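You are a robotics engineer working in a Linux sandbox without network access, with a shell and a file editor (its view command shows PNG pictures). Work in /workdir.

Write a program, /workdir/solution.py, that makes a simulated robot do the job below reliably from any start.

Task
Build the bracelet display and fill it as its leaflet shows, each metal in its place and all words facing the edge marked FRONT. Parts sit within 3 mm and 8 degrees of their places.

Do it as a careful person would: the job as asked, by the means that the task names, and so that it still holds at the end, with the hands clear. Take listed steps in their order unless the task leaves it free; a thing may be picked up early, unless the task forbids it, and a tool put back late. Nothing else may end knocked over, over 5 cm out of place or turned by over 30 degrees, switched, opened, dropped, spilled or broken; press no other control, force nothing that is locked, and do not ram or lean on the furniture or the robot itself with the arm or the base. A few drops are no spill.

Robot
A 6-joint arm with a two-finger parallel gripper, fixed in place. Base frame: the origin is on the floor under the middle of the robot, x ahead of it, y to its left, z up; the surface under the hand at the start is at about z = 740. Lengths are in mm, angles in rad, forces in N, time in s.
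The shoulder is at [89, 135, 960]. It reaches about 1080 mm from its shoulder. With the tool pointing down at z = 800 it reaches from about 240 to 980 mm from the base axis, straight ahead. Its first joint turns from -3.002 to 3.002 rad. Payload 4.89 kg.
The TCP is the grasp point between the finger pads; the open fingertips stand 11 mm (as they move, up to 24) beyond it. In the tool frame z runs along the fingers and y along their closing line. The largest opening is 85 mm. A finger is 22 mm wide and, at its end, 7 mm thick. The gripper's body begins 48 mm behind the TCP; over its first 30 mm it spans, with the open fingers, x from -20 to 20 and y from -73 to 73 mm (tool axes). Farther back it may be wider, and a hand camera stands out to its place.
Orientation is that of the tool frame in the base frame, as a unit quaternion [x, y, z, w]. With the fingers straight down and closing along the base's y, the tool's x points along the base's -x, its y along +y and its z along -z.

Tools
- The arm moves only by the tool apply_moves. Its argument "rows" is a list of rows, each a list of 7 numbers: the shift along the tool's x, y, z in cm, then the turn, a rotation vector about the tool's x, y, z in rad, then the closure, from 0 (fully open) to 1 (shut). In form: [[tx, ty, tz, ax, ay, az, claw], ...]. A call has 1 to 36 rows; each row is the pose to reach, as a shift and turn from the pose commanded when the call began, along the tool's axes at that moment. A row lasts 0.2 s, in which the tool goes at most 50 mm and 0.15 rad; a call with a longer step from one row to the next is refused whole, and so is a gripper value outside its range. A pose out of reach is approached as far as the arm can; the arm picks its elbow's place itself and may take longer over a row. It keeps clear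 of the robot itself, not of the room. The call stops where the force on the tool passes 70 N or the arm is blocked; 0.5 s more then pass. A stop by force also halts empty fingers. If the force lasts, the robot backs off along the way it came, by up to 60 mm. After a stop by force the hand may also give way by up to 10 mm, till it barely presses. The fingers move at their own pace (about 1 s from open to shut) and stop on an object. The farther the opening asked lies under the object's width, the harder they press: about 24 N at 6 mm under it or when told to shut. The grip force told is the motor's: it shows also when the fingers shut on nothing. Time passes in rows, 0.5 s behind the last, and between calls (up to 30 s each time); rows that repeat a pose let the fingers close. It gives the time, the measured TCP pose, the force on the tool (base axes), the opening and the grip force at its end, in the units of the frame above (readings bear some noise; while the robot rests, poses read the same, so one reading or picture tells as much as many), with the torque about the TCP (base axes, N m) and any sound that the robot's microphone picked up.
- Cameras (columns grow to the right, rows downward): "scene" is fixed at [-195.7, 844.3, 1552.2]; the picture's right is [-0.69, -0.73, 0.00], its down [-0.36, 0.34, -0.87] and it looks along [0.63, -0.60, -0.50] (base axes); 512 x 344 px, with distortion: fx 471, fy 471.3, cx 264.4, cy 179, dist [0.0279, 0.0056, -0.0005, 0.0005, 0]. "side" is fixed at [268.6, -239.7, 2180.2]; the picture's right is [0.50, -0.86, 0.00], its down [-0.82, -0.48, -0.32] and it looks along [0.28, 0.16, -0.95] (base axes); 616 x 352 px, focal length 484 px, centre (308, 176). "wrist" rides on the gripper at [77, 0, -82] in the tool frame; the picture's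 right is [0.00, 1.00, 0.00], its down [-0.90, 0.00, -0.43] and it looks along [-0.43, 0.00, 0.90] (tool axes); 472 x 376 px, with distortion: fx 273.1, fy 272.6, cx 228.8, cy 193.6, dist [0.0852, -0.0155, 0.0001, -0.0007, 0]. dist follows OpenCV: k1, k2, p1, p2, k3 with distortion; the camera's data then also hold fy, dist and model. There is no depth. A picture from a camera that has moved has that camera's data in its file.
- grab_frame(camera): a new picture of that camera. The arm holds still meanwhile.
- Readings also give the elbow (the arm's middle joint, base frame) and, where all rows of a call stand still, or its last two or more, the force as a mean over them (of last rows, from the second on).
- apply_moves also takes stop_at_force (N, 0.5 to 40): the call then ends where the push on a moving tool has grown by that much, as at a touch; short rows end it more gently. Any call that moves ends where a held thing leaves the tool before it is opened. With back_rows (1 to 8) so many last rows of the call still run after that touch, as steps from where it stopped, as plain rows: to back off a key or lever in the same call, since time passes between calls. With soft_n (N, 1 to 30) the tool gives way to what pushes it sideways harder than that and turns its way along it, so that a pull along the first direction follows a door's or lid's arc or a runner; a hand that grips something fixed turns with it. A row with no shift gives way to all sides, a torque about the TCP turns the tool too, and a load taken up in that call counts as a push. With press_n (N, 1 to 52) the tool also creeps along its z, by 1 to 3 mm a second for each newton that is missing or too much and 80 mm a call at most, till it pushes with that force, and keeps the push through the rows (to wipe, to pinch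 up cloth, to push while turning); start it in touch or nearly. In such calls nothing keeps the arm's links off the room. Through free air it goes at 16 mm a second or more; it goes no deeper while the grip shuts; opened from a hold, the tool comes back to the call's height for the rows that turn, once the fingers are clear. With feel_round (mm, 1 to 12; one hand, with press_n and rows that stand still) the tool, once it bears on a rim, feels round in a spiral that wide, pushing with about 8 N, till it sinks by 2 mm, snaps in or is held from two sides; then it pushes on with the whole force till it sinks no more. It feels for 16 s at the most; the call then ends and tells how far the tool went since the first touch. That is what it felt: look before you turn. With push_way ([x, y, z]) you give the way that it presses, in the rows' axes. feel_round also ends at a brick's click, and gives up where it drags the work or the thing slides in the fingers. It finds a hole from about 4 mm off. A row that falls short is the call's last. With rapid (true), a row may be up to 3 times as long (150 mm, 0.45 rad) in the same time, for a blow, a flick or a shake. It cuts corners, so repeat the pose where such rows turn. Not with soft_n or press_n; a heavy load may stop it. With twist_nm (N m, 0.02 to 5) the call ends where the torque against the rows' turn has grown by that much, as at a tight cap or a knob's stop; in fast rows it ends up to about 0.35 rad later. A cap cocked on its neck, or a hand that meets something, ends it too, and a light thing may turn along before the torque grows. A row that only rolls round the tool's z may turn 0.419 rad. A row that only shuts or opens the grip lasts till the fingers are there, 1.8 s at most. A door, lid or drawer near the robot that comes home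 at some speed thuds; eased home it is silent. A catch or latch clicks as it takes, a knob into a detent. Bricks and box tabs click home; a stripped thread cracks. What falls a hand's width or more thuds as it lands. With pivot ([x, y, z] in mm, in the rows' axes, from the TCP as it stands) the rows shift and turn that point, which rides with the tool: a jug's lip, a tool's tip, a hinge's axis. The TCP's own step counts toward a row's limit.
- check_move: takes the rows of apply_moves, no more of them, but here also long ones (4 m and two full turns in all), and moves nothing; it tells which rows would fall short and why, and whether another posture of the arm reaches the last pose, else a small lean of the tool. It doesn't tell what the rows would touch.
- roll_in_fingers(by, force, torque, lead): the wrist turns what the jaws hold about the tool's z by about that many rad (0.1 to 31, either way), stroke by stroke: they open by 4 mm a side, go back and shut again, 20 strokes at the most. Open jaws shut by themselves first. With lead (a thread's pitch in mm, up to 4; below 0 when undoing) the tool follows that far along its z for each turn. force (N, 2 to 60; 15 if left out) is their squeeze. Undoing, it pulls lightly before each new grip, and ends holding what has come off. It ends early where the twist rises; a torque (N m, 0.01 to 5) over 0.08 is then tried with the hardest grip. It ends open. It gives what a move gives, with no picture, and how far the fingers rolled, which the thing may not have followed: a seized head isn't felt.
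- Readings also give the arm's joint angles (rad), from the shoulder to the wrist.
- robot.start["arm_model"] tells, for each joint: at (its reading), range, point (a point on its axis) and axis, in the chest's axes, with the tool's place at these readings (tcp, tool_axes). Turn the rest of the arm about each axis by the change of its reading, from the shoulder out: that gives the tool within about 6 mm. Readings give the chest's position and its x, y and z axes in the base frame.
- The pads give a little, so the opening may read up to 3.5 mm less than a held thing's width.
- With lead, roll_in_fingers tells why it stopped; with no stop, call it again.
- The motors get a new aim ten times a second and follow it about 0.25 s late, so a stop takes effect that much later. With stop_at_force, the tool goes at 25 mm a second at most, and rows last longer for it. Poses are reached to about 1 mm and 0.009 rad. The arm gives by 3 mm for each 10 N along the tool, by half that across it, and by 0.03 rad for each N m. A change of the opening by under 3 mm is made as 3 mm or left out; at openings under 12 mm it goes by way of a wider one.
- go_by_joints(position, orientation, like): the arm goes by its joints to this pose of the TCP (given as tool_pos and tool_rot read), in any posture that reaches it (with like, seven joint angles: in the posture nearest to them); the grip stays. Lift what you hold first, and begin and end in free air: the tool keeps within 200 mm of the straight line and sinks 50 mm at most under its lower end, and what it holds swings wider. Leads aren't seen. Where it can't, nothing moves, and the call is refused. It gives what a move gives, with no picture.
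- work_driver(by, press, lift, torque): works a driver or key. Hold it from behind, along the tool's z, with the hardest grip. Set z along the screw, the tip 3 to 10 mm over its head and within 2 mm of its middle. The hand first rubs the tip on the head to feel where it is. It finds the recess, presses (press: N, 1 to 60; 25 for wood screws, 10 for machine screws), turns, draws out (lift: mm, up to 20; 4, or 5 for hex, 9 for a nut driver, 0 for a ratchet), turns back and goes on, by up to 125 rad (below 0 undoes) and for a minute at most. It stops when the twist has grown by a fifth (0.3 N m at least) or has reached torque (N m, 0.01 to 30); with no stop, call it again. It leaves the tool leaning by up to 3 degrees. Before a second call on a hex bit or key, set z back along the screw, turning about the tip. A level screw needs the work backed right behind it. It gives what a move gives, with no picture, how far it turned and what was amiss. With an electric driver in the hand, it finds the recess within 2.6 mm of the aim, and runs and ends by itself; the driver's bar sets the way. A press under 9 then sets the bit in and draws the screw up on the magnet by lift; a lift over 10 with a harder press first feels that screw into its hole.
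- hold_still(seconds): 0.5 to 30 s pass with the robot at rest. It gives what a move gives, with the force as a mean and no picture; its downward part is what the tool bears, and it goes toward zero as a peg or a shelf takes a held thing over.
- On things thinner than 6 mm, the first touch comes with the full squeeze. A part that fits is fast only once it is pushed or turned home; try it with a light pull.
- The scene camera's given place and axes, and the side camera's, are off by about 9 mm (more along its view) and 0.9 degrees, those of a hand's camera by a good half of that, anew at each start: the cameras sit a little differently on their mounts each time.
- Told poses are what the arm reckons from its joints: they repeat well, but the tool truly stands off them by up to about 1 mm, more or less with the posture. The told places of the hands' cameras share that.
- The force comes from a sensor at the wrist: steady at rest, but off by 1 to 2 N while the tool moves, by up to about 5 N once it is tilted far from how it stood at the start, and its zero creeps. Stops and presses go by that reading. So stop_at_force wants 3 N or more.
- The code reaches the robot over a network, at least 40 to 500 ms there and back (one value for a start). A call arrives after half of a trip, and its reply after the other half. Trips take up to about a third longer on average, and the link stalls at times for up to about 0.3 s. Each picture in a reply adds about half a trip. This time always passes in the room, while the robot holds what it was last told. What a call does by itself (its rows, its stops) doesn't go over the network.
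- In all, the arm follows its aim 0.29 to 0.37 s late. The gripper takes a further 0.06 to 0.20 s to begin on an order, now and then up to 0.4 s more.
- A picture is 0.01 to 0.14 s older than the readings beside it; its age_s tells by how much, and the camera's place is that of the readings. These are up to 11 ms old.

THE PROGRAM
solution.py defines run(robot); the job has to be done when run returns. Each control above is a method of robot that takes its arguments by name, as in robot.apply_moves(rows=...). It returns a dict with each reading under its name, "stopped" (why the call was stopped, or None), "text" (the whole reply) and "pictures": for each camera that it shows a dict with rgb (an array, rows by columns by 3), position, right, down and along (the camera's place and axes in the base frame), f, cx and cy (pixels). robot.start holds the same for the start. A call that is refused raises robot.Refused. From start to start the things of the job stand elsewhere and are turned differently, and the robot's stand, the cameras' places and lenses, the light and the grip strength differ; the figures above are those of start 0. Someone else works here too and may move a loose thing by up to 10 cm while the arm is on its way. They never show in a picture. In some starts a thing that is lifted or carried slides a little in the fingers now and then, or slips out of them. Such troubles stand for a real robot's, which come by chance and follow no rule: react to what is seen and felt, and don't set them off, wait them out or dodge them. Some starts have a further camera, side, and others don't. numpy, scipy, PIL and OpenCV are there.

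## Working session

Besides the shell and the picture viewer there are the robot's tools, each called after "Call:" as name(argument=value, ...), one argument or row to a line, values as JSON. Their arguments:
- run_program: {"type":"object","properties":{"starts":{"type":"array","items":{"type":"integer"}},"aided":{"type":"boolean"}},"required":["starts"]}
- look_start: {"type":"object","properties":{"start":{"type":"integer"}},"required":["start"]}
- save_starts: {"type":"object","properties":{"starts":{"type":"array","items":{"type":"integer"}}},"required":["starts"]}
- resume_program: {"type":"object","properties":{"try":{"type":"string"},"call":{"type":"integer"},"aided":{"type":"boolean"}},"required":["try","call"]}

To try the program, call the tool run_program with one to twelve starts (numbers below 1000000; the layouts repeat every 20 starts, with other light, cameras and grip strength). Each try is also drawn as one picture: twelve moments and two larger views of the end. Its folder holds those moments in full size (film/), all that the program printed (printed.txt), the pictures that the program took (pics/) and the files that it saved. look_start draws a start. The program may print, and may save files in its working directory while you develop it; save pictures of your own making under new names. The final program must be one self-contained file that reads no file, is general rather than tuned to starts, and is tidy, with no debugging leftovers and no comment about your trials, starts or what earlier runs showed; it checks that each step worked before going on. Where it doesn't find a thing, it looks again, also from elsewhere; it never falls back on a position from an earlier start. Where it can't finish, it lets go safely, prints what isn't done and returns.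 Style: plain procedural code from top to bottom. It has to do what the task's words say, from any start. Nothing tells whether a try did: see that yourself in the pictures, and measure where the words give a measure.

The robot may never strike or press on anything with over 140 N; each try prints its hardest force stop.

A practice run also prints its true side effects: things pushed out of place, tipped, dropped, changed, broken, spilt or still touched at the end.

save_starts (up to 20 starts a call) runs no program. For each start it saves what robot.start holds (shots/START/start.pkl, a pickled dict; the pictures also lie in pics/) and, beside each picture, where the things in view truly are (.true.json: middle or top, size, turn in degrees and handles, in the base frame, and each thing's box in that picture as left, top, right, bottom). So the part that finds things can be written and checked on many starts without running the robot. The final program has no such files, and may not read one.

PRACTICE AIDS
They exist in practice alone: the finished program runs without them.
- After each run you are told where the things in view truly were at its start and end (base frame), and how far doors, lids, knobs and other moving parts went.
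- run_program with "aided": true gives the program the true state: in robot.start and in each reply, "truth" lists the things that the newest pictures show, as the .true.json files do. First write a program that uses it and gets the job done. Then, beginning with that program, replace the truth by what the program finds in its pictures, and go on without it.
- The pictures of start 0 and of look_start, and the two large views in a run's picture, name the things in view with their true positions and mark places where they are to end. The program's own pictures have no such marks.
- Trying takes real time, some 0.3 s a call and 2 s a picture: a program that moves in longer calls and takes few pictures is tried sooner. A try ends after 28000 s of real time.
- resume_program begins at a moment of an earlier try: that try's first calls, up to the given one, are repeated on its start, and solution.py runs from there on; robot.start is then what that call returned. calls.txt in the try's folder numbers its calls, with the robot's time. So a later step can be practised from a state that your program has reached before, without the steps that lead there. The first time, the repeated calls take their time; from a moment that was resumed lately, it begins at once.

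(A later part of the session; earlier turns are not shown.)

```bash
cd /workdir/dev; cat s7_handle.py hook.py build.sh dbg.py ov.py
```

```text
# ---------------------------------------------------------------- grasping

HEIGHT = {"side": 70, "step": 17, "sign": 44, "former": 26, "cuff": 15}
ENTRY = {"side": 13, "step": 8, "sign": 19, "former": 8, "cuff": 26}
HELD = {"side": leeway(0.5, 4, 4, 5, 0.2, 0.3), "step": leeway(4, 0.5, 3, 0.3, 4, 0.3),
        "sign": leeway(1, 0.5, 3, 0.2, 3, 0.3), "former": leeway(3, 1, 2, 2, 5, 5),
        "cuff": leeway(3, 3, 2, 4, 4, 6)}


def grasps_of(kind):
    """The ways to take a part: the hand's pose in the part's frame, the width there, and a cost."""
    if kind == "side":
        ways = [(22, 44, 90, 10, 0), (22, 44, -90, 10, 10)]
    elif kind == "step":
        ways = [(0, 0.5, yaw, 54, 0) for yaw in (0, 180)]
    elif kind == "sign":
        ways = [(0, 26, yaw, 4, 0) for yaw in (0, 180)]
    elif kind == "former":
        ways = [(0, tip, yaw, 40, cost) for yaw in (0, 180) for tip, cost in ((9, 0), (16, 2))]
    else:
        ways = [(0, tip, turn + side * slant, 2 * np.hypot(30.7 * np.sin(np.radians(slant)),
                                                           23.2 * np.cos(np.radians(slant))), cost + abs(slant - 48) / 8)
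                for turn in (0, 180) for side in (1, -1) for slant in (41, 48, 55) for tip, cost in ((2.5, 0), (9, 3))]
    return [(pose(0, y, tip + fingertip(width), yaw), width, cost) for y, tip, yaw, width, cost in ways]


def leaned_into_reach(hand):
    """The pose, with the hand leaned about the TCP as far as the arm needs to get there."""
    for _ in range(40):
        if max(stretch(hand), stretch(hand @ pose(z=35))) < -3:
            break
        about = pose(*hand[:3, 3], bearing(hand[:, 3]))
        hand = about @ pose(pitch=-1) @ inverse(about) @ hand
    return hand


def grasp_pose(T, grasp, width):
    """The hand's pose for a grasp on a part at pose T."""
    hand = leaned_into_reach((T if tilt_of(T) > 3.5 else levelled(T)) @ grasp)
    tips = transform(hand, [[x, y * (width / 2 + 10), -fingertip(width)] for x in (-11, 11) for y in (-1, 1)])
    return hand @ pose(z=max(TABLE + 1.0 - tips[:, 2].min(), 0))


def turns_of(kind):
    """The turns under which a part looks the same."""
    return (0, 180) if kind in ("step", "former") else (0,)


def room_at(hand, width, points):
    """The room that the hand has round a grasp; far below zero where the wrist can't turn so."""
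    if abs(roll_of(hand)) > ROLL_LIMIT - 5:
        return -100.0
    return gap_below(hand, hand_boxes(width + 7), points)


def best_grasp(part, target):
    """The best grasp for both picking and placing, as (merit, grasp, width)."""
    around, options = obstacles(part), []
    for grasp, width, cost in grasps_of(part["kind"]):
        hand = grasp_pose(part["pose"], grasp, width)
        in_hand = inverse(hand) @ part["pose"]
        there = max(room_at(target @ pose(yaw=turn) @ inverse(in_hand), width, around) for turn in turns_of(part["kind"]))
        room = min(room_at(hand, width, around), there + 1.0)
        options.append((min(room, 5) - 10 * (room < 0.5) - cost, grasp, width, room))
    return max(options, key=lambda option: option[0])


def sight(robot, hand, kind, height):
    """Two views from the sides of the place under a hand pose, with the hand turned as it is there."""
    near = {"side": -10, "step": -50, "sign": -50}.get(kind, 35)
    return [view_from(robot, raised(shifted(hand @ pose(x, y), z=height), 12)) for x, y in ((near, -45), (75, 40))]


def refit(part, views, spread, guesses=()):
    """Fits a part anew; tells whether the views confirm it."""
    fits = [fit(part["kind"], views, T, spread, hiding(part), (10, 6, 4, 3, 2, 2)) for T in (part["pose"], *guesses)]
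    T, score = max(fits, key=lambda pair: pair[1])
    show(f"  refit {part['kind']} {score:.2f}", T, part["pose"])
    if score > CONFIRMED[part["kind"]] - 0.08:
        part["pose"] = T
    return score > CONFIRMED[part["kind"]] - 0.08


def in_hand_view(view):
    """A view in the frame of the hand that took it."""
    return {**view, "told": inverse(view["tool"] @ UPRIGHT) @ view["told"], "tool": UPRIGHT, "held": []}


def check_hold(robot):
    """Looks how the held part sits in the fingers now."""
    kind, before = state["held"]["kind"], state["in_hand"]
    views = [in_hand_view(look(robot))]
    T, score = fit(kind, views, before, HELD[kind], (), (8, 6, 4, 3, 2, 2))
    for drop, pitch in ((4, 0), (9, 0), (3, 8), (3, -8)):
        other, other_score = fit(kind, views, pose(z=-drop, pitch=pitch) @ before, HELD[kind], (), (8, 6, 4, 3, 2, 2))
        if other_score > score + 0.06:
            T, score = other, other_score
    show(f"  hold {score:.2f}", T, before)
    state["in_hand"] = T
    return score


def holding(width):
    return abs(state["opening"] - width) < (3 if width < 20 else 7)


def pick(robot, part, target):
    """Takes a part and lifts it clear; tells whether it is in the hand."""
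    kind = part["kind"]
    _, grasp, width, room = best_grasp(part, target)
    grip(robot, width + (14 if width < 20 else 8))
    hover = HEIGHT[kind] + fingertip(width) - grasp[2, 3] + 12
    views = sight(robot, grasp_pose(part["pose"], grasp, width), kind, hover + 10)
    if not refit(part, views, LOOSE):
        return False
    _, grasp, width, room = best_grasp(part, target)
    print(f"  grasp yaw {yaw_of(grasp):.0f} z {grasp[2, 3]:.0f} room {room:.1f}")
    views.append(view_from(robot, grasp_pose(part["pose"], grasp, width) @ pose(z=hover)))
    if agreement(kind, views[-1:], part["pose"], hiding(part)) < 0.15 or not refit(part, views, LOOSE):
        return False
    hand = grasp_pose(part["pose"], grasp, width)
    settle(robot, hand @ pose(z=hover - 8))
    if not creep(robot, hand, 2.5, 5):
        print("  touched on the way down", state["hand"][2, 3] - hand[2, 3])
        move(robot, hand @ pose(z=hover), 10)
        return False
    grip(robot, 0)
    if not holding(width):
        print("  width", state["opening"], width)
        grip(robot, width + 10)
        move(robot, hand @ pose(z=hover), 10)
        return False
    state.update(held=part, in_hand=inverse(state["hand"]) @ part["pose"], width=width)
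    check_hold(robot)
    creep(robot, state["hand"] @ pose(z=20), 2.5, 12)
    return holding(width)


# ---------------------------------------------------------------- placing

def display():
    return [part for part in state["parts"] if part["placed"]]


def follow_display(views):
    """Moves the plinth and all that is on it to where the views show them."""
    parts = display()
    motion = fit_group(bodies_of(parts), views, LYING, hiding(*parts), (10, 6, 4, 2, 2)) @ inverse(parts[0]["pose"])
    show("  display", motion @ parts[0]["pose"], parts[0]["pose"])
    for part in parts:
        part["pose"] = motion @ part["pose"]


def seat_of(job):
    """Where a part has to go, by where the parts that carry it really are."""
    plinth = display()[0]["pose"]
    target, carriers = levelled(plinth) @ job["place"], [other["part"] for other in job["on"]]
    if len(carriers) == 2:
        left, right = (transform(part["pose"], [0, *(job["place"][1:3, 3] - [0, 18])]) for part in carriers)
        target = pose(*(left + right) / 2, bearing(right - left))
    elif carriers:
        T = carriers[0]["pose"]
        T = levelled(T) @ pose(yaw=180 * (abs(wrap(yaw_of(T) - yaw_of(plinth))) > 90))
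        target = T @ inverse(job["on"][0]["place"]) @ job["place"]
    return shifted(target, z=plinth[2, 3] + job["place"][2, 3] - target[2, 3])


def insert(robot, job):
    """Lowers the held part into its place; tells whether it went home."""
    kind, width = state["held"]["kind"], state["width"]
    around = obstacles()
    turn = max((pose(yaw=turn) for turn in turns_of(kind)), key=lambda turn: (
        min(room_at(seat_of(job) @ turn @ inverse(state["in_hand"]), width, around), 5)
        - abs(roll_of(seat_of(job) @ turn @ inverse(state["in_hand"]))) / 500))
    views = sight(robot, seat_of(job) @ turn @ inverse(state["in_hand"]), kind, ENTRY[kind] + 20)
    follow_display(views)
    for carrier in job["on"]:
        refit(carrier["part"], views, SEATED)
    target = seat_of(job) @ turn
    travel(robot, shifted(target, z=ENTRY[kind] + 14) @ inverse(state["in_hand"]))
    if not holding(width):
        return False
    check_hold(robot)
    hand = target @ inverse(state["in_hand"])
    settle(robot, shifted(hand, z=ENTRY[kind] + 4))
    creep(robot, shifted(hand, z=-3), 1.0, 4)
    show("  down " + str(state["stopped"])[:18], state["hand"], hand)
    check_hold(robot)
    above = (state["hand"] @ state["in_hand"])[2, 3] - target[2, 3]
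    if above > 2.5:
        send(robot, [state["hand"]] * 2, press_n=10, feel_round=3)
        show("  felt " + str(state["stopped"])[:60], state["hand"], hand)
        check_hold(robot)
        above = (state["hand"] @ state["in_hand"])[2, 3] - target[2, 3]
    if above > 2.5:
        move(robot, shifted(state["hand"], z=ENTRY[kind] + 10), 5)
    return above <= 2.5


def release(robot):
    part = state["held"]
    part["pose"] = state["hand"] @ state["in_hand"]
    grip(robot, state["opening"] + 8)
    state["held"] = None
    move(robot, state["hand"] @ pose(z=35), 8)


def do_job(robot, job):
    kind = job["kind"]
    for attempt in range(2):
        loose = [part for part in parts_of(kind) if not part["placed"] and part.get("metal") == job["metal"]]
        if not loose:
            return False
        part = max(loose, key=lambda part: best_grasp(part, seat_of(job))[0])
        show(f"== {kind} {job['metal']} {job['place'][:3, 3]}", part["pose"])
        if not pick(robot, part, seat_of(job)):
            if state["held"]:
                return False
            continue
        if not any(holding(state["width"]) and insert(robot, job) for _ in range(2)):
            return False
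        hand = state["hand"]
        release(robot)
        views = sight(robot, hand, kind, 40)
        follow_display(views)
        refit(part, views, LOOSE)
        part["placed"], job["part"] = True, part
        show("  placed", part["pose"], display()[0]["pose"] @ job["place"])
        return True


def leaflet():
    """The leaflet's steps: each part's kind, metal and place, and the parts that carry it."""
    def job(kind, place, on=(), metal=None):
        return {"kind": kind, "place": place, "on": list(on), "metal": metal, "part": None}
    sides = [job("side", pose(x, 0, 18)) for x in (-SIDE_X, SIDE_X)]
    steps = [job("step", pose(0, y, z), sides) for y, z in ((-57.5, 44), (22.5, 80))]
    formers = [job("former", step["place"] @ pose(x, 0, STEP_THICKNESS), [step]) for step in steps for x in PEG_X]
    metals = ("aluminium", "brass", "copper", "copper", "aluminium", "brass")
    cuffs = [job("cuff", former["place"], [former], metal) for former, metal in zip(formers, metals)]
    return sides + steps + formers + sorted(cuffs, key=lambda cuff: cuff["metal"]) + [job("sign", pose(0, 74.6, 115), sides)]


def run(robot):
    note(robot.start)
    first = make_view(robot.start["pictures"]["wrist"], state["hand"] @ UPRIGHT, 85)
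    state["tool_in_camera"] = inverse(first["told"]) @ first["tool"]
    find_plinth(robot)
    survey(robot)
    for job in leaflet():
        if not do_job(robot, job):
            print("FAILED", job["kind"], state["opening"], state["stopped"])
            views_round(robot, [(0, 0, 0, 350, 0)])
            return
    views_round(robot, [(0, 0, 0, 300, 0)])
    print("done")

# ---- dev hook
import pickle, time as _time
_LOG=[]; _look=look; _run=run
def look(robot):
    v=_look(robot); e={k:x for k,x in v.items() if k not in ('image','held')}; e['rgb']=robot._pic['rgb']; e['truth']=robot._truth
    import sys; f=sys._getframe(1); e['by']=f.f_code.co_name+'<'+f.f_back.f_code.co_name
    e['state']=pickle.loads(pickle.dumps({k:x for k,x in state.items() if k not in ('views','survey')})); e['n']=robot._n; _LOG.append(e)
    e['i']=len(_LOG)-1
    return v
class _R:
    def __init__(s,r): s._r=r; s.start=r.start; s.Refused=r.Refused; s._n=0; s._truth=None; s._calls=open('trace.txt','w')
    def __getattr__(s,n):
        def f(**k):
            o=getattr(s._r,n)(**k); s._n+=1
            if n=='grab_frame': s._pic=o['pictures'][k['camera']]; s._truth=o.get('truth'); print(s._n,'look',len(_LOG),file=s._calls)
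            elif 'tool_pos' in o:
                import sys; fr=sys._getframe(1); names=[]
                while fr and len(names)<4: names.append(fr.f_code.co_name); fr=fr.f_back
                extra={a:b for a,b in o.items() if a not in ('text','time','tool_pos','tool_rot','force','moment','grip_width','finger_force','joint angles','elbow','chest position','chest axes','pictures','truth',"joints allow a turn about the tool's z of") and b}
                print(s._n,'<'.join(names[1:]),len(k.get('rows',[])),{a:b for a,b in k.items() if a!='rows'} or '',o['time'],o['tool_pos'],o['force'],o['moment'],o['grip_width'],o['finger_force'],extra or '',file=s._calls)
            s._calls.flush()
            return o
        return f
def run(robot):
    t=_time.process_time()
    try: _run(_R(robot))
    finally:
        pickle.dump(_LOG,open('log.pkl','wb')); pickle.dump({k:x for k,x in state.items() if k not in ('views','survey')},open('state.pkl','wb')); print('cpu',round(_time.process_time()-t))
_dbg=open('dbg.txt','w')
def show(name, T, ref=None):
    if ref is not None:
        D=inverse(ref)@T
        if abs(yaw_of(D))>150: D=D@pose(yaw=180)
        T=D; name+=' d'
    e=Rotation.from_matrix(T[:3,:3]).as_euler('ZYX',degrees=True)
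    print(f"[{len(_LOG)-1}]",name,'%.1f %.1f %.1f | %.1f %.1f %.1f'%(*T[:3,3],*e),file=_dbg); _dbg.flush()
_print=print
def print(*a,**k):
    if 'file' in k: return _print(*a,**k)
    _print(*a,file=_dbg); _dbg.flush()
    if not str(a[0]).startswith((' ','sign w')): _print(*a)
#!/bin/bash
# usage: build.sh [extra files]   (default: the task files)
cd /workdir/dev
cat s0_head.py s1_pose.py s2_shape.py s3_vision.py s4_fit.py s5_move.py s6_find.py s7_handle.py "$@" > ../solution.py
python3 -m py_compile ../solution.py && rm -rf ../__pycache__ && wc -l ../solution.py
import pickle,sys,json,glob,os
import numpy as np,cv2
np.set_printoptions(precision=2,suppress=True,linewidth=170)
def overlay(G,view,items,sc=2,grip=False,miss=False,rot=True):
    im=cv2.resize(view['rgb'][:,:,::-1].copy(),None,fx=sc,fy=sc,interpolation=cv2.INTER_CUBIC)
    for i,(sh,T) in enumerate(items):
        rows,px,n,w=G['visible_edges'](view,sh,T,[x for j,x in enumerate(items) if j!=i])
        for p,ww in zip(px,w): cv2.circle(im,tuple(int(v) for v in np.round(((p+.5)*sc-.5)*8)),6,(0,255,0) if ww>.5 else (255,255,0),-1,cv2.LINE_AA,3)
    if grip:
        for b in G['gripper_boxes'](view['opening']):
            c=np.array([[b[i,0],b[j,1],b[k,2]] for i in (0,1) for j in (0,1) for k in (0,1)])
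            p=G['project'](view,G['transform'](view['tool'],c))[0]
            cv2.polylines(im,[cv2.convexHull(np.int32((p+.5)*sc))],True,(0,0,255),1)
    return im[::-1,::-1].copy() if rot else im
def grid(ims,cols,f):
    ims=list(ims); h=max(i.shape[0] for i in ims); w=max(i.shape[1] for i in ims)
    ims=[cv2.copyMakeBorder(i,0,h-i.shape[0],0,w-i.shape[1],0) for i in ims]
    while len(ims)%cols: ims.append(np.zeros_like(ims[0]))
    cv2.imwrite(f,np.vstack([np.hstack(ims[i:i+cols]) for i in range(0,len(ims),cols)]))
def source(*names):
    G={}
    for n in names: exec(compile(open(f'/workdir/dev/{n}.py').read(),n,'exec'),G)
    return G
def views_of(G,run):
    L=pickle.load(open(f'{run}/log.pkl','rb'))
    for e in L:
        e['image']=cv2.GaussianBlur(400*(np.asarray(e['rgb'],np.float32)/255)**2.2,(0,0),0.6)
        e.setdefault('held',[])
        if int(os.path.basename(run.rstrip('/'))[:3])<=8: e['centre']=e['centre']-.5
    return L
def survey_run(s): return sorted(glob.glob(f'/workdir/runs/00[678]_start{s}'))[0]
def truth_of(s):
    return json.load(open(f'/workdir/shots/{s}/pics/000_scene.true.json'))['things']
# usage: ov.py run idx,idx,.. [scale] [cols] [n=no overlay]   (state taken from the NEXT look unless index ends with '!')
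from dbg import *
G=source('s0_head','s1_pose','s2_shape','s3_vision','s4_fit'); globals().update({k:v for k,v in G.items() if not k.startswith('__')})
run=glob.glob('/workdir/runs/'+sys.argv[1]+'*')[0]; L=views_of(G,run)
if len(sys.argv)<3:
    print(' | '.join(f"{e['i']} n{e['n']} {e['by']}" for e in L)); sys.exit()
sc=float(sys.argv[3]) if len(sys.argv)>3 else 1.5; cols=int(sys.argv[4]) if len(sys.argv)>4 else 2; ims=[]
for a in sys.argv[2].split(','):
    i=int(a.split(':')[0]); j=int(a.split(':')[1]) if ':' in a else i
    v=L[i]; st=L[j]['state']; state['mount']=st['mount']; items=[]
    for p in st['parts']:
        if p['kind'] not in SHAPES: continue
        items.append((SHAPES[p['kind']], v['tool']@np.diag([-1.,1,-1,1])@st['in_hand'] if p is st['held'] else p['pose']))
    v['held']=[]
    if len(sys.argv)>5: items=[]
    v['rgb']=np.uint8(255*(v['rgb']/255.)**0.75)
    im=overlay(G,v,items,sc); cv2.putText(im,f"{i} {v['by']}",(5,im.shape[0]-8),0,.5,(0,255,255)); ims.append(im)
grid(ims,cols,'../pics/a.png')
```

```bash
cd /workdir/dev; cat t_metal.py tune.py t_hold.py t_find.py zoom.py; ls ../runs; cat ../runs/010_start0/dbg.txt | tail -60
```

```text
from dbg import *
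G=source('s0_head','s1_pose','s2_shape','s3_vision','s4_fit'); globals().update({k:v for k,v in G.items() if not k.startswith('__')})
cal=pickle.load(open('cal.pkl','rb'))
def tint(views,T):
    rows=oval_edges(29.8,22.3,7.5,np.linspace(130,410,57),[(1,0)]); out=[]
    for v in views:
        eye=transform(inverse(T),camera_of(v)[:3,3])-rows[:,:3]
        slant=(eye*rows[:,6:9]).sum(1)/np.linalg.norm(eye,axis=1)
        r=rows[np.abs(slant)>0.25]; side=np.sign(slant[np.abs(slant)>.25])[:,None]*r[:,6:9]
        wall=transform(T,r[:,:3]+side); ground=transform(T,r[:,:3]+side*9-[0,0,7.5])
        (a,ia),(b,ib)=project(v,wall),project(v,ground); ok=ia&ib&~blocked(v,wall,())&~blocked(v,ground,())
        out.append(np.log(sample(v['image'],a[ok])+1)-np.log(sample(v['image'],b[ok])+1))
    o=np.vstack(out); return np.median(o[:,[0,2]]-o[:,[1]],0),len(o)
im=np.full((500,700,3),255,np.uint8)
for s in range(20):
    V=views_of(G,survey_run(s))[:9]; P,state['mount']=cal[s]
    for t in truth_of(s):
        if 'wide' not in t['name']: continue
        T=pose(*t['centre'],t['yaw'])@pose(0,2,-7.5)
        T,a=fit('cuff',V[6:],T,leeway(.5,.5,.5,4,4,1) if t['tilt'] else leeway(.4,.4,.2,.1,.1,.5))
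        f,n=tint(V[6:],T); c={'a':(200,100,0),'b':(0,200,200),'c':(0,0,255)}[t['name'][0]]
        if n<10: print(s,t['name'],n); continue
        cv2.circle(im,(int(200+f[0]*300),int(100-f[1]*250)),5,c,-1 if t['foot_top_z'][0]>745 else 1); cv2.putText(im,str(s),(int(205+f[0]*300),int(100-f[1]*250)),0,.3,0)
for x in np.arange(-.4,1.4,.2): cv2.putText(im,'%.1f'%x,(int(200+x*300)-8,12),0,.4,0)
for x in np.arange(-1.4,.4,.2): cv2.putText(im,'%.1f'%x,(0,int(100-x*250)+4),0,.4,0)
cv2.imwrite('../pics/a.png',im)
# tune.py kind runs... : tunes the shape's default arguments on the close views before each grasp
from dbg import *
import inspect
G=source('s0_head','s1_pose','s2_shape','s3_vision','s4_fit'); globals().update({k:v for k,v in G.items() if not k.startswith('__')})
kind=sys.argv[1]; fixed=sys.argv[2].split(','); sets=[]
for run in sum((sorted(glob.glob('/workdir/runs/'+r)) for r in sys.argv[3:]),[]):
    L=views_of(G,run)
    for i,e in enumerate(L):
        st=e['state']
        if e['by']=='check_hold<pick' and st['held']['kind']==kind:
            sets.append([[{k:v for k,v in x.items() if k not in('rgb','state')} for x in L[i-3:i]],st['held']['pose'],[(SHAPES[p['kind']],p['pose']) for p in st['parts'] if p is not st['held'] and p['kind'] in SHAPES],st['mount']])
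f=G[kind+'_shape']; P={k:p.default for k,p in inspect.signature(f).parameters.items()}; names=[n for n in P if n not in fixed]; P0=dict(P)
for it in range(5):
    sh=f(**P); SHAPES[kind]=sh; D=np.stack([(f(**{**P,n:P[n]+1e-4})['edges'][:,:3]-sh['edges'][:,:3])/1e-4 for n in names],-1)
    sh['edges']=np.c_[sh['edges'],np.arange(len(D))]
    A=np.eye(len(names))*3; b=3*np.array([P0[n]-P[n] for n in names]); sc=[]; tl=[]
    for s in sets:
        state['mount']=s[3]; T,a=fit(kind,s[0],s[1],LOOSE,s[2],(3,2,2)); s[1]=T; sc.append(a); tl.append(Rotation.from_matrix(T[:3,:3]).as_euler('ZYX',degrees=True)[1:])
        M=np.zeros((6+len(names),)*2); g=np.zeros(len(M))
        for v in s[0]:
            rows=visible_edges(v,sh,T,s[2])[0]
            if not len(rows): continue
            miss,w,tr,J,_=edge_equations(v,sh,T,s[2],2,T)
            J=np.c_[J,np.einsum('ni,nik->nk',J[:,:3],D[rows[:,18].astype(int)])]; M+=J.T@(J*(w*tr)[:,None]); g+=J.T@(w*tr*miss)
        K=M[6:,:6]@np.linalg.inv(M[:6,:6]+np.eye(6)*1e-3); A+=M[6:,6:]-K@M[:6,6:]; b+=g[6:]-K@g[:6]
    for n,d in zip(names,np.linalg.solve(A,b)): P[n]+=d*1.3
    if it in(0,4): print(len(sets),'agree %.3f min %.2f'%(np.mean(sc),min(sc)),'tilt med',np.median(tl,0),np.median(np.abs(tl),0),{n:round(float(P[n]),2) for n in names})
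from dbg import *
G=source('s0_head','s1_pose','s2_shape','s3_vision','s4_fit','s5_move','s6_find','s7_handle'); globals().update({k:v for k,v in G.items() if not k.startswith('__')})
kind=sys.argv[1]
G['show']=lambda *a:None
for run in sum((sorted(glob.glob('/workdir/runs/'+r)) for r in sys.argv[2:]),[]):
    L=views_of(G,run)
    for i,e in enumerate(L):
        st=e['state']
        if not e['by'].startswith('check_hold') or st['held']['kind']!=kind: continue
        state['mount']=st['mount']; state['held']=st['held']; state['opening']=st['opening']
        if e['by']=='check_hold<pick':
            T,_=fit(kind,L[i-3:i],st['held']['pose'],LOOSE,[(SHAPES[p['kind']],p['pose']) for p in st['parts'] if p is not st['held'] and p['kind'] in SHAPES])
            ref=state['in_hand']=inverse(e['tool']@UPRIGHT)@T; print(); print(run[-12:],end=' ')
        G['look']=lambda r:e
        sc=G['check_hold'](None); D=inverse(ref)@state['in_hand']
        print('[%d] %.2f (%.1f %.1f %.1f|%.1f %.1f %.1f)'%(i,sc,*D[:3,3],*Rotation.from_matrix(D[:3,:3]).as_euler('ZYX',degrees=True)),end=' ')
from dbg import *
import time
G=source('s0_head','s1_pose','s2_shape','s3_vision','s4_fit'); globals().update({k:v for k,v in G.items() if not k.startswith('__')})
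cal=pickle.load(open('cal.pkl','rb'))
kind=sys.argv[1]; Z={'side':764,'step':758,'sign':752,'former':744,'cuff':744,'board':740}[kind]
H={'side':51.5,'step':8.5,'sign':22,'former':13,'cuff':7.5,'board':4}[kind]
name={'side':'stepped side','step':'display step','former':'former','cuff':'wide cuff'}.get(kind,'zz')
for s in map(int,sys.argv[2].split(',')) if len(sys.argv)>2 else range(20):
    V=views_of(G,survey_run(s))[:9]; P,state['mount']=cal[s]; t0=time.time()
    tr=[t for t in truth_of(s) if name in t['name']]
    found=[]
    for v in ([V[4]] if kind in('side','step','sign') else V[6:9]):
        C=camera_of(v); c=C[:3,3]+C[:3,2]*(760-C[2,3])/C[2,2]
        for sc,T in search(v,kind,c,330,Z,8 if kind in("side","step","sign") else 10):
            if any(np.linalg.norm(T[:2,3]-f[2][:2,3])<12 and f[0]>.5 for f in found): continue
            T,a=fit(kind,V,T,LOOSE,[(SHAPES['plinth'],P)])
            found.append((a,sc,T))
    found.sort(key=lambda f:-f[0]); keep=[]
    for f in found:
        if all(np.linalg.norm(f[2][:2,3]-k[2][:2,3])>25 for k in keep): keep.append(f)
    o=[]
    for a,sc,T in keep[:4 if kind in("side","step","sign") else 8]:
        c=transform(T,[0,0,H]); d=[np.linalg.norm(c-t['centre']) for t in tr]
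        o.append(f"{a:.2f}/{sc:.2f}"+(f"[{min(d):.0f},{wrap(yaw_of(T)-tr[np.argmin(d)]['yaw']):.0f}]" if d and min(d)<30 else '[-]'))
    print(s,' '.join(o),round(time.time()-t0,1))
# zoom.py scale cols run:idx:x0:y0:x1:y1 ...  (coordinates in the 180-rotated picture)
from dbg import *
sc=float(sys.argv[1]); ims=[]
for a in sys.argv[3:]:
    run,i,x0,y0,x1,y1=a.split(':'); L=pickle.load(open(glob.glob('/workdir/runs/'+run+'*')[0]+'/log.pkl','rb'))
    im=L[int(i)]['rgb'][::-1,::-1,::-1][int(y0):int(y1),int(x0):int(x1)]
    ims.append(cv2.resize(np.uint8(255*(im/255.)**.85),None,fx=sc,fy=sc,interpolation=cv2.INTER_CUBIC))
grid(ims,int(sys.argv[2]),'../pics/a.png')
002_start1
003_start0
004_start0
005_start0
006_start1
007_start0
007_start10
007_start2
007_start3
007_start4
007_start5
007_start6
007_start7
007_start8
007_start9
008_start11
008_start12
008_start13
008_start14
008_start15
008_start16
008_start17
008_start18
008_start19
009_start3
010_start0
010_start3
  grasp yaw 0 z 21 room 7.8
[45]   refit step 0.49 d -0.0 0.0 0.0 | 0.1 0.1 0.1
[46]   hold 0.50 d -0.1 -0.4 -0.6 | 0.0 0.1 0.0
[48]   display d -0.5 -0.2 0.5 | 0.1 0.1 -0.0
[48]   refit side 0.34 d -0.2 0.0 0.1 | 0.6 -0.0 0.0
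[48]   refit side 0.56 d 0.1 0.1 -0.1 | 0.0 -0.0 -0.1
[49]   hold 0.43 d -0.3 -0.0 0.3 | -0.1 0.2 0.0
[49]   down stopped in row 15: d -0.4 -0.2 0.8 | -0.2 0.1 0.0
[50]   hold 0.43 d -0.2 0.1 0.2 | -0.1 0.5 0.0
[52]   display d 0.0 0.1 -0.5 | -0.1 0.0 0.0
[52]   refit step 0.41 d 0.2 -0.3 -1.1 | -0.1 -0.4 -1.4
[52]   placed d 0.5 1.3 0.2 | 0.0 -0.3 1.4
[52] == step None [ 0.  22.5 80. ] 647.0 318.8 757.5 | 82.3 -0.1 -0.9
[54]   refit step 0.44 d 0.4 0.5 0.5 | -0.0 -0.0 0.6
  grasp yaw 180 z 21 room 2.6
[55]   refit step 0.46 d 0.1 -0.1 0.2 | 0.1 0.1 -1.0
[56]   hold 0.44 d 0.2 -0.0 0.0 | -0.0 0.5 -0.0
[58]   display d -0.2 0.2 0.0 | 0.0 0.0 -0.1
[58]   refit side 0.62 d -0.0 0.2 0.3 | -0.2 -0.0 0.1
[58]   refit side 0.33 d 0.0 -0.3 0.0 | -0.2 0.0 0.0
[59]   hold 0.47 d -0.6 -0.1 -0.3 | -0.1 -0.5 0.0
[59]   down stopped in row 16: d 0.2 -0.2 0.7 | -0.0 0.0 0.1
[60]   hold 0.46 d 0.1 -0.0 0.0 | -0.0 -0.1 0.0
[62]   display d -0.1 -0.2 -0.4 | -0.1 0.0 0.1
[62]   refit step 0.44 d 0.1 -0.1 -0.2 | 0.2 0.2 -0.3
[62]   placed d -0.3 1.1 0.8 | 0.3 -0.2 -0.4
[62] == former None [-68.  -57.5  53. ] 784.9 -235.3 747.6 | 89.7 0.7 0.4
[64]   refit former 0.36 d 0.2 0.4 0.5 | -0.8 0.6 0.3
  grasp yaw 0 z 32 room 8.6
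[65]   refit former 0.39 d -0.1 -0.2 -0.0 | 0.4 0.1 -0.3
[66]   hold 0.43 d -0.8 0.1 0.9 | 0.9 -0.1 -0.1
[68]   display d -0.2 -0.4 0.4 | -0.1 0.0 -0.0
[68]   refit step 0.40 d -0.1 -0.1 0.1 | 0.2 -0.1 0.0
[69]   hold 0.50 d -0.2 0.0 0.2 | -0.1 0.2 -0.1
[69]   down stopped in row 6:  d 0.8 -0.0 9.3 | -0.3 -0.1 0.2
[70]   hold 0.53 d -0.1 0.0 0.1 | -0.0 0.1 -0.0
[70]   felt stopped in row 2: it sank and bears again, or is held from t d -0.8 0.4 0.9 | -0.3 -0.2 0.2
[71]   hold 0.57 d -0.3 -0.1 0.1 | 0.7 1.5 -0.2
[73]   display d 0.1 -0.1 -0.1 | 0.0 -0.1 0.0
[73]   refit former 0.30 d 0.2 0.1 0.2 | 0.6 0.3 0.2
[73]   placed d 1.3 1.2 1.2 | 1.2 -1.9 -0.2
[73] == former None [  0.  -57.5  53. ] 784.8 -325.1 747.8 | 89.8 0.1 0.6
[75]   refit former 0.35 d -0.1 0.1 0.5 | -0.5 1.1 0.1
  grasp yaw 0 z 32 room 8.8
[76]   refit former 0.36 d -0.3 -0.0 -0.1 | 0.6 0.4 -0.5
[77]   hold 0.40 d -0.7 0.3 0.7 | 0.2 -0.5 -0.3
[79]   display d 0.2 0.1 0.2 | 0.0 0.0 0.1
[79]   refit step 0.41 d 0.0 -0.3 0.4 | 0.1 0.1 0.1
[80]   hold 0.42 d -0.2 0.0 0.3 | -0.1 0.4 0.1
[80]   down stopped in row 15: d -0.0 0.4 1.3 | 0.3 -0.0 -0.1
[81]   hold 0.46 d -0.2 -0.0 -0.1 | 0.2 1.4 -0.2
[83]   display d -0.2 -0.1 -0.5 | -0.2 -0.1 0.0
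[83]   refit former 0.28 d 0.3 -0.2 -0.1 | 0.1 -0.1 0.1
[83]   placed d 0.6 1.9 1.6 | 1.0 -1.4 0.1
[83] == former None [ 68.  -57.5  53. ] 714.7 -325.0 747.8 | 90.1 -0.3 0.4
[85]   refit former 0.25 d -0.9 -0.6 1.8 | -0.2 1.6 -1.2
[85] == former None [ 68.  -57.5  53. ] 714.7 -325.0 747.8 | 90.1 -0.3 0.4
[87]   refit former 0.04 d -0.0 -0.0 -0.0 | -1.5 1.1 0.6
FAILED former 47.7 None
cpu 31
```

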